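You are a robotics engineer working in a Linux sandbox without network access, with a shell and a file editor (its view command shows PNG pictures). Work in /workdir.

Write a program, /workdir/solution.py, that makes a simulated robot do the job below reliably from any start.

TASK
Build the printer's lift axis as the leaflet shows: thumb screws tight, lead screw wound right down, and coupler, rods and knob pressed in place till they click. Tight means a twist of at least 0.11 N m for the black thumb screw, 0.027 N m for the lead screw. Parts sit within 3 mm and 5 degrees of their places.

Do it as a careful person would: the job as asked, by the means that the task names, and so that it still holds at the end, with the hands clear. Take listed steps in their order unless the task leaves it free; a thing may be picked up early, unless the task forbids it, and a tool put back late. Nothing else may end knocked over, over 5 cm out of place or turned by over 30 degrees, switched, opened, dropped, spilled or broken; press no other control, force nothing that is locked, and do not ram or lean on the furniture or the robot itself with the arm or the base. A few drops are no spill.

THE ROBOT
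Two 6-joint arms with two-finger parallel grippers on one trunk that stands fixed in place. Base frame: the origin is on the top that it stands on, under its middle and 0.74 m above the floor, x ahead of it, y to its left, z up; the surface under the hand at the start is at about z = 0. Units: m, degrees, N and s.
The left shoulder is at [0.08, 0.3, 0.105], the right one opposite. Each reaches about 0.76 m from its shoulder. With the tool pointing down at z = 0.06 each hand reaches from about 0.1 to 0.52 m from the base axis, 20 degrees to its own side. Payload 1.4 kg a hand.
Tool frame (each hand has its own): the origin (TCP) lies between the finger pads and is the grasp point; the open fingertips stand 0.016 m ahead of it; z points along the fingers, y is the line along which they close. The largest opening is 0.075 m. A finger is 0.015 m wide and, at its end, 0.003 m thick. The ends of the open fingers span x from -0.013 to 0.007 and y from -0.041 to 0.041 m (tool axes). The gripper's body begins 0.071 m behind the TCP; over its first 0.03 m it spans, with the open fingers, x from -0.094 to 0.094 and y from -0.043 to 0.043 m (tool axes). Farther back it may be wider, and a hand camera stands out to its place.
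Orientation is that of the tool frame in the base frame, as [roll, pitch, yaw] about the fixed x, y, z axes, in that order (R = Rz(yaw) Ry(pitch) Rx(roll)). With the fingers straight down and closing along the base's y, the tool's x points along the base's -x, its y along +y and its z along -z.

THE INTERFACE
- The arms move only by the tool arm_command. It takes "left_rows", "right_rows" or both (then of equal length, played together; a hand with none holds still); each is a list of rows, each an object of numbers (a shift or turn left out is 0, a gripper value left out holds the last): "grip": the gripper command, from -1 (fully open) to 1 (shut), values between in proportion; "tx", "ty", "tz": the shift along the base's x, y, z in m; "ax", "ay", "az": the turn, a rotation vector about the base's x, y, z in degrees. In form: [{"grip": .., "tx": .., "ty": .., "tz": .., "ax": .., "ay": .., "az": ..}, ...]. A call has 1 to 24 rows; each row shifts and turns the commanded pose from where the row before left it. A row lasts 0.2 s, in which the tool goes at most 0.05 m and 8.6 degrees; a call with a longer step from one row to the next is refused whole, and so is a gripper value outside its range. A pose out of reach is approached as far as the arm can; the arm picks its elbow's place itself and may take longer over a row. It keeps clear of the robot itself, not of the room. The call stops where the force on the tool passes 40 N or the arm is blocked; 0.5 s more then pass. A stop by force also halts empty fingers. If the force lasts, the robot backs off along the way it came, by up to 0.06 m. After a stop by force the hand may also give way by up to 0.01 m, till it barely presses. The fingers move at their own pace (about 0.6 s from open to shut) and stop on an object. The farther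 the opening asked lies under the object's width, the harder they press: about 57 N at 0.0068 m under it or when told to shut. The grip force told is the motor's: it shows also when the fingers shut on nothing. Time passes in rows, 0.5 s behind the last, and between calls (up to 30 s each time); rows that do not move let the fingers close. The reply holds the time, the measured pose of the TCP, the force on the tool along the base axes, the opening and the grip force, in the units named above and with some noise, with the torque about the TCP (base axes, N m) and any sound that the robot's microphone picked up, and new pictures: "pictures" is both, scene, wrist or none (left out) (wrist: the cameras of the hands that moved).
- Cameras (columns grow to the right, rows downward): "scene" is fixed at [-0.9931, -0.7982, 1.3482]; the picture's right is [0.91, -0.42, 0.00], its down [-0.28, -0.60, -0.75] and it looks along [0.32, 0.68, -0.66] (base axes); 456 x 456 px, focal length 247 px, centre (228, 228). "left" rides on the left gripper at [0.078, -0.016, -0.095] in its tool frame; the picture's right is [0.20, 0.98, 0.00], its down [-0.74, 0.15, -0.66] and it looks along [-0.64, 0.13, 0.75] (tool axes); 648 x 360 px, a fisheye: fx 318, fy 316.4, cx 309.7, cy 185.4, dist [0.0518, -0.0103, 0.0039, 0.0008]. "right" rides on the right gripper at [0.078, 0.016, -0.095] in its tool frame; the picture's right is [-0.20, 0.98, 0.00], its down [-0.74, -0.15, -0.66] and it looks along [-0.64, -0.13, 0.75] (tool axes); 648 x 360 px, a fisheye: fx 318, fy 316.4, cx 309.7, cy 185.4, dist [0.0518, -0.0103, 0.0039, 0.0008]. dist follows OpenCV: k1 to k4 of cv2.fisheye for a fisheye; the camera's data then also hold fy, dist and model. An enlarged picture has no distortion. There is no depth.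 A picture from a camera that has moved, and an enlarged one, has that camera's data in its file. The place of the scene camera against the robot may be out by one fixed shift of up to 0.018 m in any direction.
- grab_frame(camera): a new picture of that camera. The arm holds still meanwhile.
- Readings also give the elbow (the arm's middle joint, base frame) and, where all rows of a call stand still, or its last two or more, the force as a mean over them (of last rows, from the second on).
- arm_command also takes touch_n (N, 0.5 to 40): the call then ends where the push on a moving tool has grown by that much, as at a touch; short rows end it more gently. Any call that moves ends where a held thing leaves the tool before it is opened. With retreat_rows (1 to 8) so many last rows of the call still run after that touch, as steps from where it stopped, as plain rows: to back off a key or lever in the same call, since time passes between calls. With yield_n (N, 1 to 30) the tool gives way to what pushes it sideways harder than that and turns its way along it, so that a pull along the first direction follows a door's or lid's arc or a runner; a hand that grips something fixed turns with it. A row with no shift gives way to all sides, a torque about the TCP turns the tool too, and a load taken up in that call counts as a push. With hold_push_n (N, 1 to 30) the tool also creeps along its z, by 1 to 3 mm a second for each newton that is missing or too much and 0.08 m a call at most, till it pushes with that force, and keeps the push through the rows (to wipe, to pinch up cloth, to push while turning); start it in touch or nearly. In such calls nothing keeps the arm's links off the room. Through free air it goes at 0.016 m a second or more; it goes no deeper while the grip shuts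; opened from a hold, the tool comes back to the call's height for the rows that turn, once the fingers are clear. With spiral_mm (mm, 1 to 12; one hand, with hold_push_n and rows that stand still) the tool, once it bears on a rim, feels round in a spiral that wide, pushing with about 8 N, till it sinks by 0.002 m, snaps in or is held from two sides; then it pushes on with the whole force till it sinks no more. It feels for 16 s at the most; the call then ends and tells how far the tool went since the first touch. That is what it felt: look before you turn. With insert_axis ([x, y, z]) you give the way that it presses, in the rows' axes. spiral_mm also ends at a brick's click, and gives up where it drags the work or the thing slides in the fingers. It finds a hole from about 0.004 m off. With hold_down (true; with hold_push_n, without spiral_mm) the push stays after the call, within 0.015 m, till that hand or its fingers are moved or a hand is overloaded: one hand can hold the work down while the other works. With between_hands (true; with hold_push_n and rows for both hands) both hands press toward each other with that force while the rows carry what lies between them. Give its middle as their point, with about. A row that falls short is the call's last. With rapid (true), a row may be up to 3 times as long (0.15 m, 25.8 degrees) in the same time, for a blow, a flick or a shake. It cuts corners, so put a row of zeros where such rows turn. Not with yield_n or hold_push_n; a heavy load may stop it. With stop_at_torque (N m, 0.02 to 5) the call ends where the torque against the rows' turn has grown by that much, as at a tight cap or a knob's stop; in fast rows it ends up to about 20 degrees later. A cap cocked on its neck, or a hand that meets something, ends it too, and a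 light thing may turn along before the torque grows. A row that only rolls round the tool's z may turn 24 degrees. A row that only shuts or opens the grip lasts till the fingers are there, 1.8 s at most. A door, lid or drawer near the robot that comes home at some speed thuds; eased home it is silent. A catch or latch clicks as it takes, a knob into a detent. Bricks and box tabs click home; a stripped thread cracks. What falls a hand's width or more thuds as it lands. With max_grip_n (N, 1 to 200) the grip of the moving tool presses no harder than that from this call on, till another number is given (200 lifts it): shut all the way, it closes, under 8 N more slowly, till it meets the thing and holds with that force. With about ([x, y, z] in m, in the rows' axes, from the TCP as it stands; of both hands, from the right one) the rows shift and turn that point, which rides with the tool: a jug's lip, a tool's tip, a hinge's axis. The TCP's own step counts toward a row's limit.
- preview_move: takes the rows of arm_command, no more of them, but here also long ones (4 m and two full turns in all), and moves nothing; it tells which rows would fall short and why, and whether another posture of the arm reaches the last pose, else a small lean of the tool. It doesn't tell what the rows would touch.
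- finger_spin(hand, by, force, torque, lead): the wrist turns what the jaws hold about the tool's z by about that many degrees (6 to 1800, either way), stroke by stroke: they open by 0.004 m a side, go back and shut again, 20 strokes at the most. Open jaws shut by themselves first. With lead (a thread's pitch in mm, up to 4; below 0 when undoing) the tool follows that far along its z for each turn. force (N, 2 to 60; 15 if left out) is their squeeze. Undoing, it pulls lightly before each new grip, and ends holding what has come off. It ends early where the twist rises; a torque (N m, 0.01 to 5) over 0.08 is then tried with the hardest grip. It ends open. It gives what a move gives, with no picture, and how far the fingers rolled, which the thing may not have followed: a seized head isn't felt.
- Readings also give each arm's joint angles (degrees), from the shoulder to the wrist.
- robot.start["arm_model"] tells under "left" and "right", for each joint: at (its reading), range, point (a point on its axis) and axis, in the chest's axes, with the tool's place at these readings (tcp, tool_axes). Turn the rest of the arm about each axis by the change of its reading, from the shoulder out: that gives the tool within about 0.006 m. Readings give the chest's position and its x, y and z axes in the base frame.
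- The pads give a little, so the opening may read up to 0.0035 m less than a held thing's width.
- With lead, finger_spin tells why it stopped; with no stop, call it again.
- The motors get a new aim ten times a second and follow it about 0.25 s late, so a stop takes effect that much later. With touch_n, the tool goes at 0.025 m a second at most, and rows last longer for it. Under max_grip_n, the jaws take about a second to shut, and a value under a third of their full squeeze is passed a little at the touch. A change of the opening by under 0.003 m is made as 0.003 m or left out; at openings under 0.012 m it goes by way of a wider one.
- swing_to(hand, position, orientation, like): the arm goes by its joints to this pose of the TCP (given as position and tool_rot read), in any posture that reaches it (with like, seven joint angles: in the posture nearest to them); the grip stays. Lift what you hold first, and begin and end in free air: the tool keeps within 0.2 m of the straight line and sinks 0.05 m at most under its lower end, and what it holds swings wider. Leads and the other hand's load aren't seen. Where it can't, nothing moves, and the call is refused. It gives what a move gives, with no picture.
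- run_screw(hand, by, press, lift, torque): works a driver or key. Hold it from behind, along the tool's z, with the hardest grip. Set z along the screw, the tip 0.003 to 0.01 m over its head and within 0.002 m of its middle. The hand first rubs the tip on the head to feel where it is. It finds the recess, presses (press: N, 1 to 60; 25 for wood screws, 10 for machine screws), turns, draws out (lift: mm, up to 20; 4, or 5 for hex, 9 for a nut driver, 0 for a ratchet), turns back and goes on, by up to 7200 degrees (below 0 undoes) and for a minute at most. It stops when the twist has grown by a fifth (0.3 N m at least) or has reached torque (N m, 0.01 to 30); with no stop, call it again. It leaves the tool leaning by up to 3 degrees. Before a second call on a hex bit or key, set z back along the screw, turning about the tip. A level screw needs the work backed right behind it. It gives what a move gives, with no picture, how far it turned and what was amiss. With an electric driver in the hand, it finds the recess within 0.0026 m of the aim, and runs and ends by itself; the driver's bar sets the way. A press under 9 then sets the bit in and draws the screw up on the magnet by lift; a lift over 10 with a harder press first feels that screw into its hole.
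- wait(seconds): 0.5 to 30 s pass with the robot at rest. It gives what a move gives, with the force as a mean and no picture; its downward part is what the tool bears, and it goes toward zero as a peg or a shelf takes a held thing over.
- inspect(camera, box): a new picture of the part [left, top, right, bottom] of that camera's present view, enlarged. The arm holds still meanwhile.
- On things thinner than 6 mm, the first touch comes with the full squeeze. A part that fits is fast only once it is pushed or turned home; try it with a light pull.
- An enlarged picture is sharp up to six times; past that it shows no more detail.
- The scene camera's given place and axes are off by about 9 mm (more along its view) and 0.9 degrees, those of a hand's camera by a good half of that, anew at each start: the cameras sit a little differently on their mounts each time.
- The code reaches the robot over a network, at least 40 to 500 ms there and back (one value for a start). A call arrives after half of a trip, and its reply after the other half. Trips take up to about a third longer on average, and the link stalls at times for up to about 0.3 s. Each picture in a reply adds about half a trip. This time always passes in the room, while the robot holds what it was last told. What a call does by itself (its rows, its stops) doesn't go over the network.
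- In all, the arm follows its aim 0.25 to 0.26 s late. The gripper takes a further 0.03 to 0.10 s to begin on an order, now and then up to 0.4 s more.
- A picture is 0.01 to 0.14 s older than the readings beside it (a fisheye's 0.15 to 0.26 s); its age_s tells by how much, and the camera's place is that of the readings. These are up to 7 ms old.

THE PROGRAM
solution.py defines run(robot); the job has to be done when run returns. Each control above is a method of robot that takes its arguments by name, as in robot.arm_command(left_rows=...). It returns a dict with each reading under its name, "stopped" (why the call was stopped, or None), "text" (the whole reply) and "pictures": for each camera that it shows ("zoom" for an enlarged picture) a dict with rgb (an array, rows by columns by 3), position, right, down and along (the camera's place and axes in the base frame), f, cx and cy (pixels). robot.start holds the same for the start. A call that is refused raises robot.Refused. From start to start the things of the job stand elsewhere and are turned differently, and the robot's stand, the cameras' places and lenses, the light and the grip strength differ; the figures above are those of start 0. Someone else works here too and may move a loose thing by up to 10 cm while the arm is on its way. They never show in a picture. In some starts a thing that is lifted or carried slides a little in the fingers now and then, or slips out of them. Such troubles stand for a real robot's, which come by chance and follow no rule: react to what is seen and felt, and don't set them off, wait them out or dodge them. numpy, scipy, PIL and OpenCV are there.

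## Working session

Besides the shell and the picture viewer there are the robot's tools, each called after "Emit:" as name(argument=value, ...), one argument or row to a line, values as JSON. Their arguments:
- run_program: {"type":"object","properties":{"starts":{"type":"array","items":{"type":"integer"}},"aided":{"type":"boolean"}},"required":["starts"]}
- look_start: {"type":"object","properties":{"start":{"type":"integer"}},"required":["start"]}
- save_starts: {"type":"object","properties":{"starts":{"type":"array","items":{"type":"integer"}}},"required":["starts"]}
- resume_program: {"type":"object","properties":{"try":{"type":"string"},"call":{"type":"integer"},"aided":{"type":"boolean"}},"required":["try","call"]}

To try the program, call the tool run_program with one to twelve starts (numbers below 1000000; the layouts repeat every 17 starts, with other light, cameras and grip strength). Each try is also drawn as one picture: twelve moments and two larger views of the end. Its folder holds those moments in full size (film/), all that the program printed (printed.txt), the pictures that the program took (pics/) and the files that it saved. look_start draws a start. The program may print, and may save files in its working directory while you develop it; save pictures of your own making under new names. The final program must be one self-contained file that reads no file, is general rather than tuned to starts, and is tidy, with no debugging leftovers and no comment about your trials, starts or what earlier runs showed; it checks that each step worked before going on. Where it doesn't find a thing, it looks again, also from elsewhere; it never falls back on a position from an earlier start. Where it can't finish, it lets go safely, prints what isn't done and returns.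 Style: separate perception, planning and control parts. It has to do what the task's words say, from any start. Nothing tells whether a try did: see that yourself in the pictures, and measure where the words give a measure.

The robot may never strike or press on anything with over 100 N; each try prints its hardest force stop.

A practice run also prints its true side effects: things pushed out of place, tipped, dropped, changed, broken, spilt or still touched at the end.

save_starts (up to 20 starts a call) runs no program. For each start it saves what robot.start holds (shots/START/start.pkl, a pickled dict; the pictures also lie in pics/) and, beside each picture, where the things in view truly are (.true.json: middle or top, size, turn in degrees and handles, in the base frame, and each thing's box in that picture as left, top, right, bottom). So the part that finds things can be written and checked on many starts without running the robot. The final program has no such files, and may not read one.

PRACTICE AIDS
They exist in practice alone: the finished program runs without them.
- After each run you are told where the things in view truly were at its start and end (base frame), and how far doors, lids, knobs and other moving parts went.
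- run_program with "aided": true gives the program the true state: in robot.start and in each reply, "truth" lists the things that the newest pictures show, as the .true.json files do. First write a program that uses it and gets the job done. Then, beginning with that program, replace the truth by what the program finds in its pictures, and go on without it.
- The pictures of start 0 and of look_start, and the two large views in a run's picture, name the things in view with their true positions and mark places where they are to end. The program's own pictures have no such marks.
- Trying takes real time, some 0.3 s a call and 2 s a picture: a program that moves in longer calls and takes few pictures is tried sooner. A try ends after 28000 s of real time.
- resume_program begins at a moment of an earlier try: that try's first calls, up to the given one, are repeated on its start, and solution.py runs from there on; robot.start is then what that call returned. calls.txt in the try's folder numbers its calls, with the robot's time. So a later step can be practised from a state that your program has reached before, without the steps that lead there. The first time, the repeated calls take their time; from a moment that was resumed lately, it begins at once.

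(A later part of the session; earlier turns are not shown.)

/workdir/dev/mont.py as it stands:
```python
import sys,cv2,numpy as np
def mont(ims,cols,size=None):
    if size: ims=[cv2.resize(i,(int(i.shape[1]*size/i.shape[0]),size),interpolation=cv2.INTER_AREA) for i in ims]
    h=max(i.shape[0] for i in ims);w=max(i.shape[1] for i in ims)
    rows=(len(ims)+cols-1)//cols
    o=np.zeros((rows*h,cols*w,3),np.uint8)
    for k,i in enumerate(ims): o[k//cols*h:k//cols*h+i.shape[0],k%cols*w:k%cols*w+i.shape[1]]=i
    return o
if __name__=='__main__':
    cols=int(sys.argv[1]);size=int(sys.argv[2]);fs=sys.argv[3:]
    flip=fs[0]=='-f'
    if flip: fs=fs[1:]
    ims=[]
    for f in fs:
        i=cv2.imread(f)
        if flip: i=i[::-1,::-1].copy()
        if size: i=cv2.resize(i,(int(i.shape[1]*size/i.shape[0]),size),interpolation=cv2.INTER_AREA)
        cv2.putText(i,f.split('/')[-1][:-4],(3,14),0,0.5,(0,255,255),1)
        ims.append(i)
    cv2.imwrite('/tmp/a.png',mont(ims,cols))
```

```bash
cd /workdir/dev; cat src/g_tgrasp.py
```

```text
class Hold:
    """A way to pinch a part: its width there, the heights and sideways places of the pinch (best first),
    how much wider the fingers open to take it and the way they leave it by, in the tool's axes; all in mm.

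    The pads may be skewed against the part's axis (by 90 degrees they pinch it endwise), and those on a
    round part that lies may slant against the level."""

    TILTS = np.array([0, 10, 20, 26, 32, 38, 44, 50, 55, 60, 70, 80, 90, 105, 120, 135, 150, 165])

    def __init__(self, width, heights, places=(0,), spare=13, way_out=(0, 0, -45), skews=(0,), slants=(0,)):
        self.width, self.heights, self.places = width * MM, np.array(heights) * MM, np.array(places) * MM
        self.spare, self.way_out, self.slants = spare * MM, np.array(way_out) * MM, slants
        options = list(itertools.product(enumerate(self.heights), self.places, skews, np.union1d(self.TILTS, -self.TILTS),
                                         np.array([0, 2, 3.5, 5]) * MM))
        self.tools = np.array([shift(place, 0, height) @ turn(X, skew_) @ turn(Y, -tilt) @ DOWN @ shift(*-PINCH - depth * Z)
                               for (_, height), place, skew_, tilt, depth in options])
        self.costs = np.array([0.25 * rank + 40 * abs(place) + abs(skew_ - skews[0]) / 60 + 300 * depth
                               for (rank, _), place, skew_, _, depth in options])
        self.shallow = np.array([depth > 0 for *_, depth in options])

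    def narrow(self):
        return Hold(self.width / MM, self.heights / MM, self.places / MM, 6, self.way_out / MM, slants=SLANTS)

    def backed(self, poses, share=1.0):
        return poses @ shift(*share * self.way_out)

    def grasps(self, name, pose=np.eye(4)):
        """Tool poses in a part's frame that come at it from above, and their costs; a fallen part may be pinched less deep."""
        steep = ((pose @ spins_of(name, pose))[:, 2, :3] @ self.tools[:, :3, 2].T).min(0) < -np.cos(np.radians(48))
        chosen = steep & (~self.shallow | (lean_of(pose) > 45))
        return self.tools[chosen], self.costs[chosen]


SIDEWAYS, SLANTS = (-30, 0, -10), (0, 14, -14, 26, -26)
HOLDS = {
    'foot': Hold(54, (21,), (36, -36, 42, -42)),
    'motor': Hold(42, (30, 32.5)),
    'strap': Hold(34, (8.6, 9.4), (0, 18, -18)),
    'screw': Hold(17, (27,)),
    'coupler': Hold(19, (15, 18)),
    'rod': Hold(10, (108, 116, 100, 125, 135), way_out=SIDEWAYS),
    'sleeve': Hold(20, (48, 54, 40, 30, 20, 12)),
    'carriage': Hold(34, (9.2, 10), (0, 22, -22)),
    'bushing': Hold(21, (20.5,)),
    'lead screw': Hold(8, (85, 95, 105, 75, 65), way_out=SIDEWAYS),
    'top block': Hold(34, (9.5, 11), (0, 22, -22)),
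    'knob': Hold(26, (9.5, 11)),
}
SHANK_HOLD = Hold(4.8, (8, 5), (0, 2, -2), 11, skews=(0, 18, -18), slants=SLANTS)
WEIGHTS = {'foot': 2.0, 'motor': 2.7, 'rod': 1.0, 'carriage': 0.5, 'lead screw': 0.5, 'top block': 0.5}
SPARE_TO_LEAVE, HOVER = 0.008, 0.016


def hold_of(name):
    return HOLDS[kind_of(name)]


def holds_for(name, pose):
    """The usual hold of a part, then those for one that lies close to something."""
    length = bounds(shape_of(name))[1][2] / MM
    holds = [hold_of(name), hold_of(name).narrow()]
    if 75 < lean_of(pose) < 105 and length < 62:
        holds.append(Hold(length, (length / 2,), spare=9, skews=(90,)))
        holds += [SHANK_HOLD] * (kind_of(name) == 'screw')
    return holds


def squared(grasp):
    """A skewed grasp as it is once the closing pads have turned the part square to them."""
    skew_, pinch = np.degrees(np.arcsin(np.clip(grasp[2, 1], -1, 1))), shift(*apply(grasp, PINCH))
    return pinch @ turn(np.cross(Z, grasp[:3, 1]), skew_) @ inverse(pinch) @ grasp if 1 < abs(skew_) < 45 else grasp


def spins_of(name, pose, slants=(0,)):
    """The turns about its axis under which a part at this pose looks the same and can be pinched level or at these slants."""
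    count, firsts = symmetry_of(name) or 24, [0.0]
    if is_lying(pose):
        count, firsts = 2, firsts if symmetry_of(name) else heading(pose[2, :2]) + np.array(slants)
    return np.array([turn(Z, first + 360 * k / count) for first in firsts for k in range(count)])


class Seat:
    """Where a part is to go and how it gets there; heights are in mm above that place.

    At each entry the part meets something narrow, at its rest it stops by its own weight, and it may
    be let go by as much as its fall above that. The guides are the parts that it is fitted to."""

    def __init__(self, pose, entries=(), guides=(), rest=0, fall=0, push=0, thread=None, parent='foot'):
        self.pose, self.parent, self.guides, self.push, self.thread = pose, parent, guides, push, thread
        self.entries, self.rest, self.fall = np.array(entries) * MM, rest * MM, fall * MM
        self.top = max(self.entries, default=0.0)

    def falls(self):
        return [fall for fall in np.array([0, 5, 10, 16, 24, 34, 46]) * MM if fall <= self.fall]


class Thread:
    """A thread's pitch in mm, how it is held and squeezed (N) for winding, and the twist (N m) that it is given.

    The fingers follow the sinking screw over its last so many mm."""

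    def __init__(self, pitch, hold, squeeze, twist, follow=0):
        self.pitch, self.hold, self.squeeze, self.twist, self.follow = pitch * MM, hold, squeeze, twist, follow * MM


class Move:
    """A planned way to take a part: by which hand, under which spin of the part, and where it will be left."""

    def __init__(self, cost, hand, hold, grasp, spin, seat):
        self.cost, self.hand, self.hold, self.grasp, self.spin, self.seat = cost, hand, hold, grasp, spin, seat


def cheapest(moves):
    return min((move for move in moves if move and move.cost < np.inf), key=lambda move: move.cost, default=None)


def station_costs(full, bare, hold, poses, rises, push):
    """For tool poses at which a part is taken or left: how poor each is; inf where it can't be done.

    The open hand must be able to back off, the hand with the part to stand so much higher, and the
    motors to aim far enough for the push."""
    stops = [(full, hold.backed(poses, share)) for share in (0, 0.33, 1)]
    stops += [(bare, moved(poses, rise * Z)) for rise in rises]
    cost = (np.degrees(np.arccos(np.clip(-poses[:, 2, 2], -1, 1))) / 32) ** 2
    alive = np.flatnonzero(np.all([full.slack(full.belief.solve(full.hand, stop)) > 1.5 for _, stop in stops], 0))
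    if push and len(alive):
        q = full.belief.solve(full.hand, poses[alive])
        ahead = yielding(full.hand, q, push)
        cost[alive] += 0.4 * np.maximum(0, 2 - full.slack(q + ahead)) + (push / strongest_push(full.hand, q)) ** 2
    for space, stop in stops:
        q, gap = space.postures(stop[alive], 1.5)
        good = gap >= 0.0008
        alive, q, gap = alive[good], q[good], gap[good]
        cost[alive] += 0.6 * np.exp(-gap / 0.003) + 0.5 * np.exp(-space.slack(q) / 4) + 0.1 * (q[:, 4] / 40) ** 2 + space.ill_luck(q)
    result = np.full(len(poses), np.inf)
    result[alive] = cost[alive]
    return result


class Planner:
    """Chooses hands, grasps, viewpoints and spots on the table."""

    def __init__(self, link, belief):
        self.link, self.belief, self.clutter = link, belief, list(UNSEEN)

    def parts(self, without=None):
        return [block for name in self.belief.parts() if name != without for block in blocks_of(name, self.belief.pose(name))]

    def blocks(self, without=None):
        return self.clutter + self.parts(without)

    def body(self, hand, postures=()):
        q = np.vstack([self.belief.true_joints(hand), *postures])
        return body_balls(self.belief, hand, q, self.link.opening(hand))

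    def space(self, hand, others_postures=(), opening=None):
        """The room as it is now, and with the other arm also at these postures."""
        held, cargo = self.belief.held_by(hand), None
        if held:
            cargo = part_balls(held)
            cargo[:, :3] = apply(self.belief.local[held], cargo[:, :3])
        return Space(self.belief, hand, self.blocks(held), opening or self.link.opening(hand), cargo,
                     self.body(OTHER[hand], others_postures))

    def stations(self, hand, name, pose, hold, grasps, rises, spare, push=0):
        """For each grasp: the cost of taking or leaving a part at a pose, and the best spin for it."""
        spins, blocks, opening = spins_of(name, pose, hold.slants), self.blocks(name), hold.width + spare
        full = Space(self.belief, hand, blocks + blocks_of(name, pose), opening)
        poses = (pose @ spins @ grasps[:, None]).reshape(-1, 4, 4)
        cost = station_costs(full, Space(self.belief, hand, blocks, opening), hold, poses, rises, push).reshape(-1, len(spins))
        return cost.min(1), spins[cost.argmin(1)]

    def lift_for(self, name):
        """How far a part is raised to be free of what it stands in."""
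        if self.belief.parent[name] == 'foot':
            return SEATS[name].top + HOVER - self.misfit(name)[0][2]
        return 0.032 if name in RACKED else 0.02

    def misfit(self, name):
        """How far a part on the foot lies from its seat, and by what angle it is turned from it."""
        T = inverse(SEATS[name].pose) @ self.belief.local[name]
        turned = wrap(yaw_of(T), 360 / symmetry_of(name)) if symmetry_of(name) else 0.0
        return apply(T, middle_of(name)) - middle_of(name), float(np.hypot(lean_of(T), turned))

    def taking(self, hand, name, pose, hold, grasps):
        return self.stations(hand, name, pose, hold, grasps, [self.lift_for(name)], hold.spare)

    def leaving(self, hand, name, seat, hold, grasps):
        """For each grasp: the cost of bringing a part to its seat, its spin there and the height it is let go at."""
        cost, spins = np.full(len(grasps), np.inf), np.tile(np.eye(4), (len(grasps), 1, 1))
        heights = np.zeros(len(grasps))
        for fall in seat.falls():
            open_ = np.flatnonzero(cost > 90 * fall + 1)
            if len(open_):
                height = (0.0 if seat.push else seat.rest) + fall
                rises = np.linspace(0, seat.top + HOVER - height, 2 + int(seat.top / 0.04))[1:]
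                pose = moved(self.belief.pose(seat.parent) @ seat.pose, height * Z)
                new, spin = self.stations(hand, name, pose, hold, grasps[open_], rises, SPARE_TO_LEAVE, seat.push / 2)
                better = new + 90 * fall < cost[open_]
                chosen = open_[better]
                cost[chosen], spins[chosen], heights[chosen] = new[better] + 90 * fall, spin[better], height
        return cost, spins, heights

    def takes(self, name, pose, hold):
        """The ways to take a part from a pose: for each hand that can, the best grasps with their spins and costs."""
        (grasps, costs), found = hold.grasps(name, pose), []
        for hand in HANDS if len(grasps) else ():
            take, spins = self.taking(hand, name, pose, hold, grasps)
            best = np.argsort(costs + take)[:min(160, np.isfinite(take).sum())]
            if len(best):
                found.append((hand, hold, grasps[best], spins[best], (costs + take)[best]))
        return found

    def direct(self, name, takes, seat):
        """The best of some ways to take a part by which it comes to a seat in one hand, or None."""
        moves = []
        for hand, hold, grasps, spins, costs in takes:
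            total = costs + self.leaving(hand, name, seat, hold, np.array([squared(grasp) for grasp in grasps]))[0]
            moves.append(Move(total.min(), hand, hold, grasps[total.argmin()], spins[total.argmin()], seat))
        return cheapest(moves)

    def pressing(self, name, seat):
        """The best way to pinch a part that rests on its seat, so as to push it home; or None."""
        hold, moves = hold_of(name), []
        grasps, costs = hold.grasps(name)
        for hand in HANDS:
            cost, spins = self.stations(hand, name, self.belief.pose(name), hold, grasps, [], SPARE_TO_LEAVE, 2 * seat.push)
            best = (cost + costs).argmin()
            moves.append(Move(cost[best] + costs[best], hand, hold, grasps[best], spins[best], seat))
        return cheapest(moves)

    def free_spots(self, name):
        """A few spots on the table with room for a part, near it and in good reach."""
        grid = np.array(list(itertools.product(np.arange(0.1, 0.46, 0.015), np.arange(-0.48, 0.48, 0.015), [0.008])))
        room = np.min([block.distance(grid) for block in self.blocks(name) + TRUNK], 0)
        spare = room - reach_of(name)
        wishes = [self.belief.pose(name)[:2, 3], (0.28, 0.0), (0.38, 0.0), (0.32, 0.2), (0.32, -0.2), (0.2, 0.1), (0.2, -0.1)]
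        cost = cdist(wishes, grid[:, :2]) + 4 * np.maximum(0, 0.035 - spare) + (spare < 0.008)
        return grid[np.unique(cost.argmin(1)), :2]

    def rests(self, name):
        """Steady poses for a part on free spots of the table."""
        rests = [rest for rest in resting_poses(name)
                 if lean_of(rest) < 120 and abs(rest[2, 1]) < 0.5 and heart_of(name)[2] * rest[2, 2] < 2 * hold_of(name).width]
        if name in ('carriage', 'top block') and lean_of(self.belief.pose(name)) > 70:
            rests.append(laid_down(name, turn(Y, 90)))
        return [on_table(*spot, yaw) @ rest for spot, rest in itertools.product(self.free_spots(name), rests)
                for yaw in yaws_of(name, rest, 45 if is_lying(rest) else 30)]

    def relay(self, name, takes):
        """The best move to a spot on the table from which a part can be brought on to its seat, or None."""
        moves = []
        for via in self.rests(name) if takes else ():
            first = self.direct(name, takes, Seat(via, parent='base'))
            if first and 0.5 * first.cost + 2 < min([np.inf] + [move.cost for move in moves]):
                onward = self.direct(name, self.takes(name, via, hold_of(name)), SEATS[name])
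                first.cost = 0.5 * first.cost + 2 + (onward.cost if onward else 20 + lean_of(via) / 20)
                moves.append(first)
        return cheapest(moves)

    def refuge(self, hand, name, hold):
        """The best place to set a held part down: on the table or in its hole of the stand."""
        seats = [Seat(pose, parent='base', fall=16) for pose in self.rests(name)]
        if name in RACKED and 'stand' in self.belief.local:
            seats.append(Seat(RACKED[name], [(top_of('stand')[2] - RACKED[name][2, 3]) / MM], fall=5, parent='stand'))
        costs = [self.leaving(hand, name, seat, hold, inverse(self.belief.local[name])[None])[0][0] for seat in seats]
        return seats[int(np.argmin(costs))]

    def strain(self, foot):
        """The cost of the hardest part to fit with the foot at a pose; round parts can be fitted from any side."""
        before, worst = self.belief.snapshot(), 0.0
        self.belief.local['foot'] = foot
        for name, seat in SEATS.items():
            if symmetry_of(name) and worst < np.inf:
                grasps, costs = hold_of(name).grasps(name)
                worst = max(worst, min((costs + self.leaving(hand, name, seat, hold_of(name), grasps)[0]).min() for hand in HANDS))
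            self.belief.put(name, 'foot', seat.pose, spread(1, 1))
        self.belief.go_back(before)
        return worst

    def foot_site(self):
        """A pose a little way off at which the foot serves better than where it stands, or None."""
        foot, balls = self.belief.pose('foot'), part_balls('foot')
        best = (min(self.strain(foot), 99) - 1.5, None)
        ways = [(0, 0)] + [0.03 * np.array([np.cos(a), np.sin(a)]) for a in np.radians(np.arange(0, 360, 60))]
        for way, angle in itertools.product(ways, (0, 22, -22)) if best[0] > 4 else ():
            site = moved(foot, np.r_[way, 0.0]) @ turn(Z, angle)
            if gaps(apply(site, balls[:, :3] * [1, 1, 0]) + 0.01 * Z, 0.0, self.blocks('foot') + TRUNK).min() > 0.0095:
                best = min(best, (self.strain(site) + 10 * norm(way) + abs(angle) / 100, site), key=lambda option: option[0])
        return best[1]

    def transfer(self, name):
        """The next move that brings a part toward its seat, or None. Clutter mapped right at the part may be the part itself."""
        pose = self.belief.pose(name)
        for radius in (0.0, 0.016, 0.024, 0.034):
            if radius:
                self.clutter[0].carve(apply(pose, heart_of(name)), radius)
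            for hold in holds_for(name, pose):
                takes = self.takes(name, pose, hold)
                move = self.direct(name, takes, SEATS[name]) if hold.width == hold_of(name).width else None
                if move is None or move.cost > 9:
                    move = cheapest([move, self.relay(name, takes)])
                if move:
                    return move
        return None

    def clearing(self, name):
        """A loose part that lies close to another and a move that sets it aside, or None."""
        heart = apply(self.belief.pose(name), heart_of(name))[None]
        loose = [other for other in SEATS if other != name and self.belief.parent.get(other) == 'base']
        away = {other: min(block.distance(heart)[0] for block in blocks_of(other, self.belief.pose(other))) for other in loose}
        for other in sorted(loose, key=away.get):
            pose = self.belief.pose(other)
            for hold in holds_for(other, pose) if away[other] < reach_of(name) + 0.02 else ():
                move = self.relay(other, self.takes(other, pose, hold))
                if move:
                    return other, move
        return None

    def lookouts(self, hand, target, distances, elevations, others_postures=(), berth=0.022, tried=(), along=None):
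        """Postures from which a hand's camera sees a point, best along some line, and how poor each is."""
        space, mount = self.space(hand, others_postures), self.belief.local[camera_of(hand)]
        for rolls, asides in (((-22, 0, 22), (0,)), ((-50, 0, 50), (-32, 32))):
            poses = viewing_poses(mount, target, distances, elevations, rolls, asides)
            q, gap = space.postures(poses, 3)
            if (gap > berth).sum() > 8:
                break
        q, eye = q[gap > berth], (poses[gap > berth] @ mount)[:, :3, 3]
        distance = np.linalg.norm(eye - target, axis=1)
        sight = target + unit(eye - target)[:, None] * np.array([12, 18, 25, 33, 42, 52, 64, 78, 94, 112, 135])[:, None] * MM
        hidden = (gaps(sight, 0.002, space.blocks) < 0).any(1)
        shaded = (cdist(sight[:, 3:].reshape(-1, 3), space.other[0]) < space.other[1] + 0.012).any(1).reshape(-1, 8).any(1)
        cost = 2.0 * hidden + 3.0 * shaded + 6 * distance + space.ill_luck(q)
        cost += np.linalg.norm((q - self.belief.true_joints(hand)) * JOINT_SWEEP, axis=1)
        if along is not None:
            aligned = np.abs(unit(eye - target) @ along)
            q, eye, cost = q[aligned > 0.33], eye[aligned > 0.33], (cost + 5 * (1 - aligned))[aligned > 0.33]
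        for place in tried:
            cost += 3 * np.exp(-(np.linalg.norm(unit(eye - target) - unit(place - target), axis=1) / 0.5) ** 2)
        return q, cost

    def strokes(self, name, seat):
        """The hand, grasp and tool headings that wind a screw farthest in one stroke, and the heading to come by; or None."""
        hold, best = seat.thread.hold, (0.0, None)
        axis = frame(origin=(self.belief.pose(seat.parent) @ seat.pose)[:3, 3])
        grasps, costs = hold.grasps(name)
        angles = np.arange(0, -360, -10.0)
        poses = axis @ np.array([turn(Z, angle) for angle in angles]) @ grasps[:, None]
        raised = moved(poses, seat.thread.follow * Z)
        for hand in HANDS:
            space = Space(self.belief, hand, self.blocks(name), hold.width + hold.spare)
            q, gap = space.postures(poses, 4)
            free = (gap > 0.0012) & (space.postures(raised, 4)[1] > 0.0012)
            doors = np.all([space.postures(hold.backed(raised, share), 2)[1] > 0.0012 for share in (0.33, 0.67, 1)], 0)
            onward = free & np.roll(free, -1, 1) & (np.abs(np.roll(q, -1, 1) - q).max(2) < 25)
            for grasp, cost, row, door, postures in zip(grasps, costs, onward, doors, q):
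                lengths = [np.r_[np.roll(row, -first), False].argmin() for first in range(len(row))]
                first = int(np.argmax(lengths))
                steps = np.arange(lengths[first] + 1)
                ways_in = steps[np.roll(door, -first)[steps]]
                cost += 5 * space.ill_luck(np.roll(postures, -first, 0)[steps]).max()
                merit = lengths[first] / (1 + 0.1 * cost + (180 - lean_of(grasp)) / 100)
                if lengths[first] > 2 and len(ways_in) and merit > best[0]:
                    headings = angles[first] - 10 * steps
                    best = (merit, (hand, grasp, headings, headings[ways_in[len(ways_in) // 3]]))
        return best[1]
```

```bash
cd /workdir/dev; cat exp.py lg why.py; cat lib.py | head -80
```

```text
"""dev helpers for aided experiments"""
from lib import *
class X_: pass
def setup(robot):
    TRACE.open();x=Job(robot);TRACE.link=x.link;TRACE.truth=robot.start.get('truth',[]);TRACE.seen.append(TRACE.truth);TRACE.note=note
    return x
def layout_truth(s):
    import glob;u=[]
    for f in sorted(glob.glob('/workdir/shots/%d/pics/*.true.json'%(s%17))):
        d=json.load(open(f));d=d if isinstance(d,list) else d.get('things',d)
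        u+=[t for t in d if not any(t['name']==v['name'] and norm(np.subtract(t['centre'],v['centre']))<0.005 for v in u)]
    return u
def all_truth():
    u=[]
    for d in TRACE.seen[::-1]:
        for k in set(t['name'] for t in d):
            have=[v for v in u if v['name']==k];most=2 if k in('black thumb screw','guide rod','stop sleeve','brass bushing','leaflet') else 1
            for t in d:
                if t['name']==k and sum(v['name']==k for v in u)<most and not any(norm(np.subtract(t['centre'],v['centre']))<0.02 for v in have): u.append(t)
    return u
def true_pose(t):
    k=TRUE[t['name']];T=on_table(*t['centre'][:2],t['yaw']+90*(k=='strap'),t['centre'][2])@turn(Y,t['tilt'])
    return T@shift(*-middle_of(k))
def from_truth(x,truth):
    b=x.belief;x.planner.clutter=[]
    for t in truth:
        if t['name'] in TRUE:
            k=TRUE[t['name']];n=k
            if k in('screw','rod','sleeve','bushing'): n=k+(' 2' if k+' 1' in b.local else ' 1')
            if k=='foot' and k in b.local: continue
            T=true_pose(t)
            if t['tilt']==0 and k not in('rod','lead screw','screw'): T[2,3]=0
            b.put(n,'base',T,resting_doubts(n,T)[0]*6)
        elif t['name']=='leaflet': x.planner.clutter.append(Block(on_table(*t['centre'][:2],t['yaw'],t['centre'][2]),np.array(t['size'])/2))
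        else: x.planner.clutter.append(Block(on_table(*t['centre'][:2],t['yaw'],t['centre'][2]),np.array(t['size'])/2))
    if not any(t['name']=='leaflet' for t in truth): x.planner.clutter.append(Block(shift(0.6,0.3,0.13),(0.1,0.45,0.135)))
    L=b.pose('lead screw');b.put('stand','base',on_table(L[0,3],L[1,3],90),spread([2,2,0.2],[0.1,0.1,0.5]))
def lift(x):
    for h in HANDS:
        a=x.arms[h];p=a.pose()[:3,3]
        a.glide(shift(p[0],p[1],0.14)@turn(Y,-3)@frame(a.pose()[:3,:3]),rest=0);a.glide(shift(p[0]-0.01,p[1],0.23)@turn(Y,-20)@frame(a.pose()[:3,:3]),pace=1,rest=0)
        a.glide(shift(min(p[0],0.26),p[1],0.23)@frame(a.pose()[:3,:3]),pace=1,rest=0)
def calibrate(x,h,n=7):
    b=x.belief;x.eyes.measure_fingers(h)
    F=b.pose('foot')[:3,3]+[0,0,0.02];sp=x.planner.space(h)
    P=viewing_poses(b.local[camera_of(h)],F,[0.2,0.26,0.32],[40,50,60,70,80],np.arange(0,360,10),[14],[-25,0,25]);q,g=sp.postures(P,6)
    ok=(g>=0.0299)&(P[:,2,3]>0.115)&(P[:,0,3]<0.33);q=q[ok];P=P[ok];w=np.array([1,1,1,1,1,0.6])
    first=np.argmax(P[:,2,3]-0.001*np.linalg.norm(q-x.arms[h].joints(),axis=1));ch=[first]
    while len(ch)<n: ch.append(np.argmax(cdist(q*w,q[ch]*w).min(1)))
    order=[ch.pop(0)]
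    while ch: order.append(ch.pop(int(np.argmin(cdist(q[[order[-1]]],q[ch])[0]))))
    for k,i in enumerate(order):
        x.hands.travel(h,q[i],0.028)
        if k==0:
            v=x.eyes.wide(h);T=b.relative(camera_of(h),'foot')[0]
            m=(likeness('teal',v.tones(cv2.blur(v.smooth,(3,3))))>0.5).astype(np.uint8);_,lab,stt,cen=cv2.connectedComponentsWithStats(m)
            c0=v.project(apply(T,[0,0,0.02]));j=1+np.argmax(stt[1:,4]/(100+np.linalg.norm(cen[1:]-c0,axis=1)))
            G=frame(Rotation.from_rotvec(np.cross(v.rays(c0),v.rays(cen[j]))).as_matrix())@T
            b.constrain(camera_of(h),'foot',G,np.linalg.inv(spread(6,10)))
        x.eyes.measure(h,'foot')
    report(x,h)
def report(x,h):
    b=x.belief;TRACE.say(h,'errors',b.errors[h].round(2).tolist(),'mount',b.local[camera_of(h)][:3,3].round(4),'sd',np.sqrt(np.diag(b.relative('base',h)[2])).round(4))
def truth_of(x,name):
    p=apply(x.belief.pose(name),middle_of(name));c=[t for t in TRACE.truth if TRUE.get(t['name'])==kind_of(name)]
    if not c: return None
    t=min(c,key=lambda t:norm(t['centre']-p));return (t['centre'],t['yaw'],t['tilt'],'est',p.round(4).tolist(),round(yaw_of(x.belief.pose(name)),1),round(lean_of(x.belief.pose(name)),1))
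def snap(x,h,name,tag):
    b=x.belief;T=b.relative(camera_of(h),name)[0];c=corners_of(shape_of(name));v=x.eyes.close(h,apply(T,c+0.012*np.sign(c-middle_of(name))))
    if v is not None: cv2.imwrite(tag+'.jpg',v.rgb[::-1,::-1,::-1])

def save(x,name):
    r=x.link.robot;x.link.robot=None;pickle.dump((x,TRACE.calls),open(name+'.ck','wb'));x.link.robot=r;TRACE.say('CHECKPOINT',name,TRACE.calls)
def restore(robot,run,name):
    TRACE.open();x,TRACE.calls=pickle.load(open(rundir(run)+'/'+name+'.ck','rb'));x.link.robot=robot;TRACE.note=note;TRACE.link=x.link;TRACE.truth=robot.start.get('truth',[])
    return patch(x)
def guarded(f):
    import traceback
    def run(robot):
        try: f(robot)
        except Exception: TRACE.say('CRASH',traceback.format_exc());print(traceback.format_exc()[-300:])
    return run
def steps(x,names):
    for n in names:
        for k in range(3):
            try:
                if n not in x.belief.local: raise Missing(n)
                h=x.belief.parent[n] if x.belief.parent[n] in HANDS else x.job.fetch(n);break
            except Missing as e: TRACE.say('MISSING',e);x.job.finder.search(n)
            except Setback as e: TRACE.say('SETBACK',e)
        else: raise Setback('gave up')
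        save(x,'held '+n)
        x.job.put(h,n,SEATS[n]);TRACE.say('truth',n,truth_of(x,n),truth_of(x,'foot'))
        save(x,n)
def note(j):
    """true misfits of the parts on the foot (newest truth)"""
    tr=all_truth();F=[t for t in tr if t['name']=='axis foot'];out=[]
    if not F or 'foot' not in j.belief.local: return ''
    F=F[0];T=on_table(*F['centre'][:2],F['yaw'])
    if abs(wrap(yaw_of(j.belief.pose('foot'))-F['yaw']))>90: T=T@turn(Z,180)
    for n in [n for n in SEATS if j.belief.parent.get(n)=='foot'][-2:]:
        p=apply(T@SEATS[n].pose,middle_of(n));c=[t for t in tr if TRUE.get(t['name'])==kind_of(n)]
        if c: t=min(c,key=lambda t:norm(t['centre']-p));out.append('%s %s/%d'%(n,((t['centre']-p)*1e3).round().astype(int).tolist(),t['tilt']))
    if len(j.steps)>1 and j.steps[0][0].startswith('turn the foot'): compare(j)
    return 'foot %s %d | '%(F['centre'][:2],F['yaw'])+' | '.join(out)
def compare(x):
    b=x.belief;tr=all_truth();out=[]
    for n in b.parts():
        p=apply(b.pose(n),middle_of(n));c=[t for t in tr if TRUE.get(t['name'])==kind_of(n)]
        if c: t=min(c,key=lambda t:norm(t['centre']-p));out.append('%s %s %d/%d'%(n,((p-t['centre'])*1e3).round().astype(int).tolist(),lean_of(b.pose(n)),t['tilt']))
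    TRACE.say('COMPARE',' | '.join(out),'ABSENT',[n for n in SEATS if n not in b.local])
def ck(run,n=None):
    f=rundir(run)+'/%s.ck'%n if n else sorted(__import__('glob').glob(rundir(run)+'/*.ck'))[-1]
    x,_=pickle.load(open(f,'rb'));return patch(x)
def patch(x):
    if not hasattr(x.belief,'unlucky'): x.belief.unlucky={h:[] for h in HANDS}
    if not hasattr(x.belief,'shyness'): x.belief.shyness=0.0
    if not hasattr(x.finder,'disturbed'): x.finder.disturbed=set()
    return x
#!/bin/bash
# lg RUN [from-regex] : log without good fits
f=$(ls -d /workdir/runs/$1* | head -1)/log.txt
awk -v r="${2:-.}" '$0~r{p=1} p' $f | grep -vE "^ +[~^]+$|^Traceback|^  File .*(exp|solution).py" | awk '!/fit#/ || /BAD/' | cut -c1-${W:-230}
from exp import *
def why(sp,q):
    """the limiting term of Space.clearance for one posture"""
    centres,radii=arm_balls(sp.belief.links(sp.hand,q[None]),sp.on_tool);c=centres[0];count=len(sp.on_tool);nf=len(sp.fingers)
    nm=lambda i:'finger%d'%i if i<nf else 'hand%d'%(i-nf) if i<count else 'arm%d'%(i-count)
    moving=np.r_[:count,count+BELOW_ELBOW:len(radii)];o=[((c[moving,2]-radii[moving]).min(),'table')]
    for k,B in enumerate(sp.blocks):
        d=B.distance(c[moving])-radii[moving];o.append((d.min(),'%s-%s'%(nm(moving[d.argmin()]),'clutter' if isinstance(B,Clutter) else 'trunk%d'%TRUNK.index(B) if B in TRUNK else 'B%s'%(B.pose[:3,3]*1e3).round().astype(int).tolist())))
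    o.append((wrist_reach(q)-0.055,'wrist'));co=np.r_[:nf:5,nf:count];own=count+np.arange(BELOW_ELBOW)
    a=cdist(c[co],c[own])-radii[co,None]-radii[own];i,j=np.unravel_index(a.argmin(),a.shape);o.append((a.min(),'self %s-%s'%(nm(co[i]),nm(own[j]))))
    return [(round(g*1e3,1),n) for g,n in sorted(o)[:2]]
import glob as _g, os as _o, pickle, time, json, sys, resource, traceback
for _f in sorted(_g.glob('/workdir/dev/src/*.py')):
    exec(compile(open(_f).read(), _f, 'exec'))
np.set_printoptions(precision=4, suppress=True, linewidth=200)
from mont import mont
def load(n): return pickle.load(open(_g.glob('/workdir/runs/%s*/log.pkl'%n)[0],'rb'))
def cam_pose(p): return frame(Rotation.from_matrix(np.array([p['right'],p['down'],p['along']]).T).as_matrix(),p['position'])
def tool_pose(s,h): return frame(Rotation.from_euler('xyz',s[h+'_tool_rot'],degrees=True).as_matrix(),s[h+'_position'])
def tint0(rgb):
    t=tones_of(cv2.blur(rgb,(5,5)))[::4,::4].reshape(-1,3)
    m=(t[:,0]>0.05)&(t[:,0]<0.45)&(t[:,1]<-0.25)&(t[:,1]>-0.8)&(t[:,2]>3.8)
    return np.median(t[m,:2],0) if m.sum()>50 else np.array([0.22,-0.45])
def draw(img,view,outline,T,col=(0,255,0),k=1):
    for p in view.project(apply(T,outline.points)):
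        if np.abs(p).max()<5000: cv2.circle(img,(int(round(((p[0]+.5)*k-.5)*8)),int(round(((p[1]+.5)*k-.5)*8))),8,col,-1,cv2.LINE_AA,3)
    return img
def show(ims,cols,size=None,flip=True,name='/tmp/a.png'):
    cv2.imwrite(name,mont([np.ascontiguousarray(i[::-1,::-1,::-1] if flip else i[...,::-1]) for i in ims],cols,size))
class Tracer:
    """dev only: text log + pickled fits"""
    def __init__(s): s.f=None; s.n=0; s.link=None; s.calls=0; s.keep=True; s.quiet=(); s.seen=[]; s.note=lambda j:''
    def open(s): s.f=open('log.txt','w'); _o.makedirs('fits',exist_ok=True)
    def say(s,*a):
        if s.f: print('[%d %.0f]'%(s.calls,s.link.clock() if s.link else 0),*a,file=s.f,flush=True)
    def __call__(s,what,**k):
        if not s.f or what in s.quiet: return
        if what=='call':
            s.calls+=1;r=k['reply']
            s.last=r
            if 'truth' in r:
                s.truth=r['truth']
                if s.truth: s.seen.append(s.truth)
            extra=[l for l in r.get('text','').splitlines() if not l.startswith(('clock','left_','right_','chest','left joints','right joints','stops so far','stopped in')) and k['control'] not in('inspect','grab_frame')]
            if extra or r.get('stopped'): s.say('  reply',k['control'],{a:b for a,b in k['arguments'].items() if 'rows' not in a},r.get('stopped'),extra)
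        elif what=='settle':
            s.settles=getattr(s,'settles',[])+[k]
        elif what=='settled':
            if len(s.settles)>=5 and norm(s.settles[-1]['miss'])>1.0: s.say('SETTLE',[u['miss'].tolist() for u in s.settles],'dq',s.settles[-1]['dq'],'q',k['q'].round(),'F',k['F'])
            s.settles=[]
        elif what=='step':
            j=k['job'];s.link=j.link;s.say('STEP',k['title'],'cpu %.0f rss %d'%(time.process_time(),resource.getrusage(0).ru_maxrss/1e3),s.note(j))
            r=j.link.robot;j.link.robot=None;pickle.dump((j,s.calls),open('%04d.ck'%s.calls,'wb'));j.link.robot=r
        elif what=='mishap':
            e=k['error'];s.say('MISHAP',type(e).__name__,e,[f.name for f in traceback.extract_tb(e.__traceback__)][1:] if isinstance(e,Setback) else traceback.format_exc())
        elif what=='survey': pickle.dump(dict(shots=k['shots'],b=s.link.belief.__dict__,truth=s.seen),open('log.pkl','wb'))
        elif what=='fit':
            f=k['fit'];d=to_twist(inverse(k['guess'])@f.pose)*[1e3,1e3,1e3,57.3,57.3,57.3]
            s.say('fit#%d'%s.n,k['hand'],k['name'],'sup %.2f n %d surprise %.1f'%(f.support,f.samples,k['surprise']),'' if k['good'] else 'BAD',d.round(1))
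            if s.keep:
                v=k['view'];px=lambda T:v.project(apply(T,k['outline_at'](T).points))
                cv2.imwrite('fits/%d.jpg'%s.n,v.rgb[...,::-1],[cv2.IMWRITE_JPEG_QUALITY,97])
                pickle.dump(dict(name=k['name'],hand=k['hand'],guess=k['guess'],prior=k['prior'],pose=f.pose,info=f.information,sup=f.support,px=px(f.pose),px0=px(k['guess']),lens=(v.focal,v.centre,v.dist,v.table_tint),
                    around=[(n,inverse(s.link.belief.pose(camera_of(k['hand'])))@s.link.belief.pose(n)) for n in list(s.link.belief.local)+list(HANDS)],open={h:s.link.opening(h) for h in HANDS},cam=s.link.belief.pose(camera_of(k['hand'])),q=s.link.belief.reading[k['hand']],play=s.link.belief.play[k['hand']]),open('fits/%d.pkl'%s.n,'wb'))
            s.n+=1
        else: s.say(what,*['%s=%s'%(a,np.round(b,4) if isinstance(b,(np.ndarray,float)) else b) for a,b in k.items()])
TRACE=Tracer()
def rundir(n): return sorted(_g.glob('/workdir/runs/%s*'%n))[0]
def getfit(run,i):
    d=rundir(run);f=pickle.load(open(f'{d}/fits/{i}.pkl','rb'));rgb=cv2.imread(f'{d}/fits/{i}.jpg')[...,::-1];fo,c,dist,tint=f['lens']
    f['view']=View(dict(rgb=rgb,f=fo[0],fy=fo[1],cx=c[0]+.5,cy=c[1]+.5,dist=dist,model='fisheye' if dist is not None else ''),tint);return f
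def fit_around(f):
    others=[(shape_of(n),T) for n,T in f['around'] if n!=f['name'] and kind_of(n) in SHAPES and norm(T[:3,3]-f['pose'][:3,3])<0.2]
    return others,[(finger_bodies(f['open'][n]),T) for n,T in f['around'] if n in HANDS]
TRUE={'axis foot':'foot','lift motor':'motor','motor strap':'strap','black thumb screw':'screw','shaft coupler':'coupler','guide rod':'rod','stop sleeve':'sleeve','lift carriage':'carriage','brass bushing':'bushing','lead screw':'lead screw','top block':'top block','jog knob':'knob'}
```

```bash
cd /workdir/dev; W=200 ./lg 042_start7 "STEP fit the carriage" | head -90
```

```text
[817 1398] STEP fit the carriage cpu 71 rss 785 foot [0.177, -0.087] -64 | sleeve 1 [0, -1, 0]/0 | sleeve 2 [0, -1, 0]/0
[817 1398] move name=carriage hand=right cost=3.8018 tilt=26.0 pinch=[0.022 0.    0.01 ] relay=False
[828 1412] gripped name=carriage w=0.0334 miss=[-0.2 -0.4 -0.1]
[839 1430] enter name=carriage attempt=0 miss=0.1853 past=7.1755 F=[1.4 1.8 0.9]
[841 1434] lowered name=carriage height=1.4277 floor=0.0 F=[-0.1 -0.3  5.1]
[845 1437] check name=carriage seen=True off=[0.0732 0.4058 1.3661] angle=0.3984
[845 1437] STEP fit the bushing 1 cpu 72 rss 785 foot [0.177, -0.087] -64 | sleeve 2 [0, -1, 0]/0 | carriage [-1, -2, 0]/0
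[845 1437] move name=bushing 1 hand=left cost=2.3472 tilt=20.0 pinch=[0.     0.     0.0205] relay=False
[853 1448] gripped name=bushing 1 w=0.0197 miss=[-0.8 -0.3 -0.4]
[870 1468] enter name=bushing 1 attempt=0 miss=0.5084 past=5.8977 F=[ 0.5 -1.3  0.5]
[877 1477] enter name=bushing 1 attempt=0 miss=0.1948 past=-0.6081 F=[ 0.2 -0.8  6.3]
[888 1487] enter name=bushing 1 attempt=1 miss=0.3264 past=-0.6519 F=[-0.2 -1.6  5.5]
[898 1497] enter name=bushing 1 attempt=2 miss=0.8326 past=-0.8943 F=[-0.5 -0.3  5.9]
[906 1507] enter name=bushing 1 attempt=3 miss=0.7032 past=-0.8794 F=[ 0.7 -0.9  4.4]
[918 1521] SETTLE [[0.5, -1.3, 1.9], [0.4, -1.5, 0.7], [0.4, -1.4, 1.0], [0.6, -1.2, -0.3], [0.3, -1.5, 0.1], [0.4, -1.0, 1.3], [0.8, -1.2, -0.4], [0.3, -1.3, 0.0], [0.3, -1.2, 0.0], [0.5, -1.2, 1.0]]
[919 1523] enter name=bushing 1 attempt=4 miss=1.0962 past=-0.8265 F=[ 1.5 -1.5  5.1]
[928 1534] enter name=bushing 1 attempt=5 miss=0.5387 past=-0.9119 F=[ 0.1 -1.5  4.3]
[940 1549] SETTLE [[-0.4, -2.9, 1.3], [0.3, -2.2, 1.4], [0.4, -2.2, 0.2], [0.4, -2.1, 0.5], [-0.0, -2.4, 0.4], [0.2, -2.2, 0.7], [-0.1, -2.2, 0.6], [-0.0, -2.4, 0.4], [0.2, -2.2, 0.6], [0.0, -2.2, 0.4
[941 1550] enter name=bushing 1 attempt=6 miss=2.3986 past=-1.0901 F=[-0.8 -2.1  2.8]
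[953 1564] SETTLE [[1.0, 2.5, 3.0], [0.1, 1.9, 0.1], [0.3, 1.9, 0.1], [0.2, 2.0, 0.2], [0.3, 1.7, -0.9], [-0.2, 1.5, -0.7], [0.0, 2.0, 1.0], [0.3, 1.9, -1.0], [-0.2, 1.7, -0.5], [-0.1, 1.5, -0.7]] dq 
[954 1566] enter name=bushing 1 attempt=7 miss=1.6018 past=-1.0088 F=[2.3 0.7 3.2]
[966 1580] SETTLE [[2.0, -1.3, 0.7], [1.5, -1.4, 0.4], [1.4, -1.1, 0.4], [1.5, -1.1, 0.1], [1.8, -0.7, 0.5], [1.3, -0.6, 0.9], [1.2, -1.0, -0.2], [1.6, -1.0, 0.4], [1.1, -0.8, 0.1], [1.3, -0.7, 0.2]] 
[967 1582] enter name=bushing 1 attempt=8 miss=1.4167 past=-1.1169 F=[ 1.1 -0.3  6.2]
[979 1595] SETTLE [[-3.1, 0.6, 2.7], [-1.8, 0.2, 0.2], [-1.9, 0.0, -0.0], [-1.9, 0.5, -0.1], [-2.1, 0.4, -0.2], [-1.7, 0.3, -0.4], [-1.6, 0.1, -0.1], [-2.0, 0.2, -0.1], [-1.3, 0.2, -0.8], [-1.9, 0.1, 
[980 1597] enter name=bushing 1 attempt=9 miss=1.3246 past=-1.0327 F=[-0.7 -1.   4.8]
[981 1600] MISHAP Setback the bushing 1 does not go in ['fit', 'put', 'lower', 'enter']
[999 1619] SETTLE [[0.1, -0.7, 0.2], [0.6, 0.4, -1.2], [0.9, 0.5, -1.0], [1.2, 0.0, 0.4], [-0.3, 3.2, -0.0], [1.2, -1.4, 0.7], [0.6, 2.1, -0.1], [-0.5, -0.4, 0.8]] dq [-0.06 -0.11 -0.01 -0.09  0.02 -0
[1000 1621] enter name=bushing 1 attempt=0 miss=0.6784 past=6.748 F=[-0.9 -2.   1.6]
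[1004 1627] enter name=bushing 1 attempt=0 miss=0.3249 past=-1.0382 F=[ 0.8 -0.5  4. ]
[1014 1636] enter name=bushing 1 attempt=1 miss=0.5239 past=-0.7546 F=[0.7 0.2 3.6]
[1019 1643] enter name=bushing 1 attempt=2 miss=0.2901 past=-0.5745 F=[1.  0.  6.2]
[1029 1655] enter name=bushing 1 attempt=3 miss=0.7671 past=-1.0839 F=[ 2.2 -1.2  4.7]
[1040 1668] enter name=bushing 1 attempt=4 miss=0.6772 past=-0.7606 F=[ 0.4 -1.8  3.8]
[1047 1677] SETTLE [[-0.1, 1.0, 3.5], [0.1, 0.9, -1.4], [-0.3, 0.7, -0.7], [0.8, 0.6, -0.4], [0.1, 0.9, -0.3], [-0.3, 0.5, 0.9]] dq [-0.05  0.1  -0.37  0.47 -0.1  -0.15] q [-70.  12.  89.  64.  10.  2
[1048 1679] enter name=bushing 1 attempt=5 miss=0.6037 past=-0.806 F=[ 1.2 -0.4  1.9]
[1060 1692] SETTLE [[-1.6, -2.3, 1.7], [-1.0, -1.7, 1.4], [-0.6, -1.9, 0.8], [-0.2, -1.4, 0.2], [-0.8, -1.6, 0.4], [-0.5, -1.6, 0.3], [-0.4, -1.6, 0.4], [-0.4, -1.6, 0.5], [-0.6, -1.5, 0.4], [-0.4, -1
[1061 1694] enter name=bushing 1 attempt=6 miss=1.5946 past=-0.6816 F=[-0.4 -1.9  4.3]
[1073 1707] SETTLE [[2.1, 1.6, 2.6], [1.5, 1.4, -0.4], [1.4, 1.2, 0.1], [1.2, 1.2, -0.0], [1.2, 1.2, 0.1], [1.3, 1.2, -0.4], [0.9, 1.3, 0.1], [0.9, 0.9, -0.1], [1.2, 1.0, -0.8], [0.9, 0.9, -0.9]] dq [
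[1074 1710] enter name=bushing 1 attempt=7 miss=1.5776 past=-0.8697 F=[1.2 0.8 4.9]
[1086 1724] SETTLE [[1.2, -2.2, 1.3], [0.2, -2.7, 1.4], [1.7, -2.4, 1.2], [0.8, -2.0, 0.9], [1.5, -1.6, 0.6], [1.0, -1.3, 0.6], [0.9, -1.2, 1.0], [0.8, -1.7, 0.1], [1.0, -1.9, 0.1], [0.6, -1.8, 0.3]] 
[1087 1726] enter name=bushing 1 attempt=8 miss=2.1356 past=-0.927 F=[ 1.3 -0.1  4.2]
[1099 1739] SETTLE [[-2.3, 1.6, 3.0], [-1.9, 1.3, -1.0], [-1.6, 1.4, -1.0], [-1.6, 1.1, 0.2], [-2.2, 0.7, -0.1], [-1.3, 1.2, -0.2], [-0.8, 1.4, -0.8], [-0.4, 1.4, -0.3], [-1.0, 1.2, -0.5], [-1.6, 0.7,
[1100 1742] enter name=bushing 1 attempt=9 miss=1.6734 past=-0.5509 F=[0.7 0.2 5.7]
[1101 1744] MISHAP Setback the bushing 1 does not go in ['fit', 'put', 'lower', 'enter']
[1124 1771] SETTLE [[1.0, -1.8, 1.6], [0.0, -0.9, -0.1], [0.2, 3.0, -0.7], [-0.3, -2.1, 0.6], [-0.2, 1.9, -0.1], [-0.2, -3.0, 0.2], [0.1, 3.4, -0.6], [-0.2, -2.6, 2.7], [1.6, 1.6, 0.2], [-0.8, -0.7, 0
[1125 1773] enter name=bushing 1 attempt=0 miss=0.4544 past=6.556 F=[ 0.8 -2.2  0.6]
[1130 1781] enter name=bushing 1 attempt=0 miss=0.4822 past=-0.5418 F=[ 0.6 -1.6  2.8]
[1139 1788] enter name=bushing 1 attempt=1 miss=0.4168 past=-0.3867 F=[ 0.3 -0.1  6.6]
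[1151 1803] enter name=bushing 1 attempt=2 miss=0.8032 past=-0.53 F=[-1.7 -0.7  5. ]
[1162 1815] enter name=bushing 1 attempt=3 miss=0.5979 past=-0.5299 F=[ 0.1 -1.1  2.9]
[1174 1828] SETTLE [[0.4, -1.5, 1.6], [0.4, -1.4, 0.7], [0.6, -1.1, 0.5], [0.1, -1.1, 0.3], [0.8, -1.2, 0.5], [0.3, -1.2, 0.4], [0.7, -1.1, -0.5], [0.4, -0.8, 0.4], [0.5, -1.0, 0.7], [0.6, -1.2, 0.6]]
[1175 1831] enter name=bushing 1 attempt=4 miss=1.1165 past=-0.6907 F=[ 0.5 -1.2  4.4]
[1187 1844] enter name=bushing 1 attempt=5 miss=0.732 past=-0.3276 F=[-0.4 -1.2  6.1]
[1199 1858] SETTLE [[0.4, -2.4, 2.7], [0.5, -2.8, 1.0], [0.6, -2.5, 0.7], [0.4, -2.3, 0.6], [0.7, -2.1, 0.5], [0.2, -2.4, 0.6], [0.9, -2.3, 0.5], [0.3, -2.2, 0.5], [0.5, -2.2, 0.5], [0.6, -1.8, 0.3]] 
[1200 1861] enter name=bushing 1 attempt=6 miss=1.7792 past=-0.4782 F=[-0.3 -2.3  4.6]
[1212 1874] SETTLE [[0.3, 2.8, 2.2], [-0.6, 2.5, 0.6], [-0.3, 2.3, -0.2], [-0.8, 2.2, -1.1], [0.1, 1.9, -1.1], [0.1, 1.7, -0.5], [-0.4, 2.0, 1.0], [-0.4, 2.0, -1.4], [-0.1, 2.0, -0.7], [-0.3, 2.1, -0.
[1213 1876] enter name=bushing 1 attempt=7 miss=2.1112 past=-0.8168 F=[ 0.4 -0.2  3.9]
[1225 1890] SETTLE [[1.9, -0.3, 2.9], [1.8, -0.6, 1.4], [1.4, -0.3, 1.2], [1.3, -0.2, 0.9], [1.4, -0.1, 1.0], [1.3, 0.0, 0.0], [1.4, -0.1, 0.1], [1.1, -0.0, 0.1], [1.4, 0.1, 0.2], [1.1, 0.2, 0.1]] dq 
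[1226 1892] enter name=bushing 1 attempt=8 miss=1.2137 past=-0.9933 F=[2.  0.2 2.7]
[1238 1905] SETTLE [[-3.3, -0.0, 0.8], [-2.3, -0.1, 0.6], [-2.1, -0.3, -0.8], [-2.1, 0.1, -0.2], [-1.8, -0.1, -0.2], [-2.1, -0.2, -0.3], [-2.2, -0.3, 0.1], [-1.8, -0.2, -0.4], [-2.0, -0.1, -0.0], [-1.
[1239 1907] enter name=bushing 1 attempt=9 miss=1.9644 past=-0.8029 F=[-1.  -0.6  4. ]
[1240 1910] MISHAP Setback the bushing 1 does not go in ['fit', 'put', 'lower', 'enter']
[1257 1933] SETTLE [[-1.4, -1.3, 0.5], [-2.0, 1.6, -0.3], [1.5, -2.0, 0.7], [-1.6, 2.3, -0.4], [2.2, -1.7, 1.2], [-1.6, 2.0, -1.2], [1.7, -2.8, 0.5], [-1.7, 2.1, -1.3], [1.1, -1.8, 0.6], [-0.8, 1.6, 0
[1259 1936] lowered name=bushing 1 height=-0.4231 floor=0.0 F=[ 1.1 -1.3  1.9]
[1261 1939] move name=bushing 1 hand=right cost=2.2102 tilt=20.0 pinch=[0.     0.     0.0205] relay=False
[1271 1956] gripped name=bushing 1 w=0.0195 miss=[0.1 1.1 1.5]
[1284 1976] enter name=bushing 1 attempt=0 miss=0.255 past=5.7018 F=[0.8 0.7 1.1]
[1287 1980] enter name=bushing 1 attempt=0 miss=0.415 past=0.1978 F=[0.9 0.1 6. ]
[1297 1988] enter name=bushing 1 attempt=1 miss=0.5191 past=-0.0474 F=[-0.1 -0.5  6. ]
[1305 1998] enter name=bushing 1 attempt=2 miss=0.5558 past=-0.0038 F=[ 0.7 -0.2  5. ]
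[1314 2007] enter name=bushing 1 attempt=3 miss=0.585 past=0.1321 F=[ 0.  -0.7  7.4]
[1323 2017] enter name=bushing 1 attempt=4 miss=0.7518 past=-0.1093 F=[1.3 0.  3.1]
[1335 2030] SETTLE [[-0.9, -1.1, 2.7], [-0.7, -1.2, -0.1], [-0.7, -0.9, -0.6], [-0.6, -1.2, -0.5], [-0.7, -0.8, 0.2], [-0.7, -1.1, -0.1], [-0.4, -1.2, -0.2], [-0.7, -0.9, -0.5], [-0.2, -1.4, -0.5], [-
[1336 2032] enter name=bushing 1 attempt=5 miss=1.2565 past=0.0762 F=[-0.7 -1.4  7.3]
[1348 2044] SETTLE [[1.8, 0.9, 2.4], [1.3, 1.1, 1.6], [1.3, 1.2, 1.1], [1.6, 0.8, 0.6], [1.3, 0.8, 0.5], [1.2, 0.9, -0.4], [1.1, 1.1, 0.0], [1.4, 0.9, 0.4], [1.1, 1.1, 0.3], [1.2, 1.1, 0.3]] dq [-0.04
[1349 2046] enter name=bushing 1 attempt=6 miss=1.4117 past=-0.0467 F=[ 1.  -0.8  6.2]
[1361 2059] SETTLE [[-2.6, -1.4, 2.3], [-2.7, -0.9, -0.9], [-1.9, -1.2, -1.0], [-1.8, -1.2, -0.8], [-1.8, -1.1, -0.8], [-1.7, -1.2, -0.8], [-1.9, -0.9, -0.2], [-1.5, -1.3, -0.2], [-1.9, -1.0, -0.5], [
[1362 2060] enter name=bushing 1 attempt=7 miss=2.1775 past=-0.2741 F=[-1.1 -0.3  6.5]
[1374 2074] SETTLE [[-0.2, 1.7, 3.2], [-0.5, 1.7, 2.5], [-0.2, 1.3, 2.1], [-0.3, 1.5, 0.7], [0.1, 1.3, 0.2], [-0.1, 1.3, 0.4], [0.1, 1.3, 0.4], [-0.2, 1.4, 0.1], [-0.1, 1.1, 0.1], [-0.4, 1.4, 0.3]] dq
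[1375 2076] enter name=bushing 1 attempt=8 miss=1.1544 past=-0.0965 F=[-1.2  0.5  5. ]
[1387 2088] SETTLE [[1.7, -2.1, 2.0], [0.6, -2.1, -1.6], [0.6, -1.9, -0.8], [0.4, -1.6, -0.8], [0.6, -2.0, -0.7], [0.4, -1.9, 0.2], [1.0, -1.8, -0.3], [0.2, -1.8, -1.5], [0.2, -2.0, -0.8], [0.4, -2.0,
[1388 2090] enter name=bushing 1 attempt=9 miss=2.0085 past=-0.4791 F=[ 1.  -1.6  4.4]
[1389 2093] MISHAP Setback the bushing 1 does not go in ['fit', 'put', 'lower', 'enter']
[1403 2120] enter name=bushing 1 attempt=0 miss=0.2433 past=-0.5795 F=[-0.1  0.1  3.6]
[1413 2130] enter name=bushing 1 attempt=1 miss=0.6553 past=-0.6481 F=[-0.1  0.9  3.6]
[1417 2136] enter name=bushing 1 attempt=2 miss=0.4572 past=-0.4541 F=[-0.3  0.2  4.7]
[1421 2141] enter name=bushing 1 attempt=3 miss=0.1174 past=2.8774 F=[ 0.   0.9 -0.4]
[1432 2153] SETTLE [[0.5, -1.0, 1.6], [-1.3, 1.1, -0.3], [0.6, -1.7, -0.6], [-0.1, 1.2, 1.7], [0.9, 0.8, 0.5], [-0.6, -1.5, -0.8], [0.4, 1.6, 0.5], [-1.0, -2.1, -0.2], [0.3, 1.0, 0.9], [0.3, 0.3, -1.3
[1433 2155] enter name=bushing 1 attempt=4 miss=0.4278 past=5.2535 F=[1.1 0.4 0.5]
[1436 2160] enter name=bushing 1 attempt=0 miss=0.4121 past=-0.2447 F=[0.2 0.8 6.8]
```

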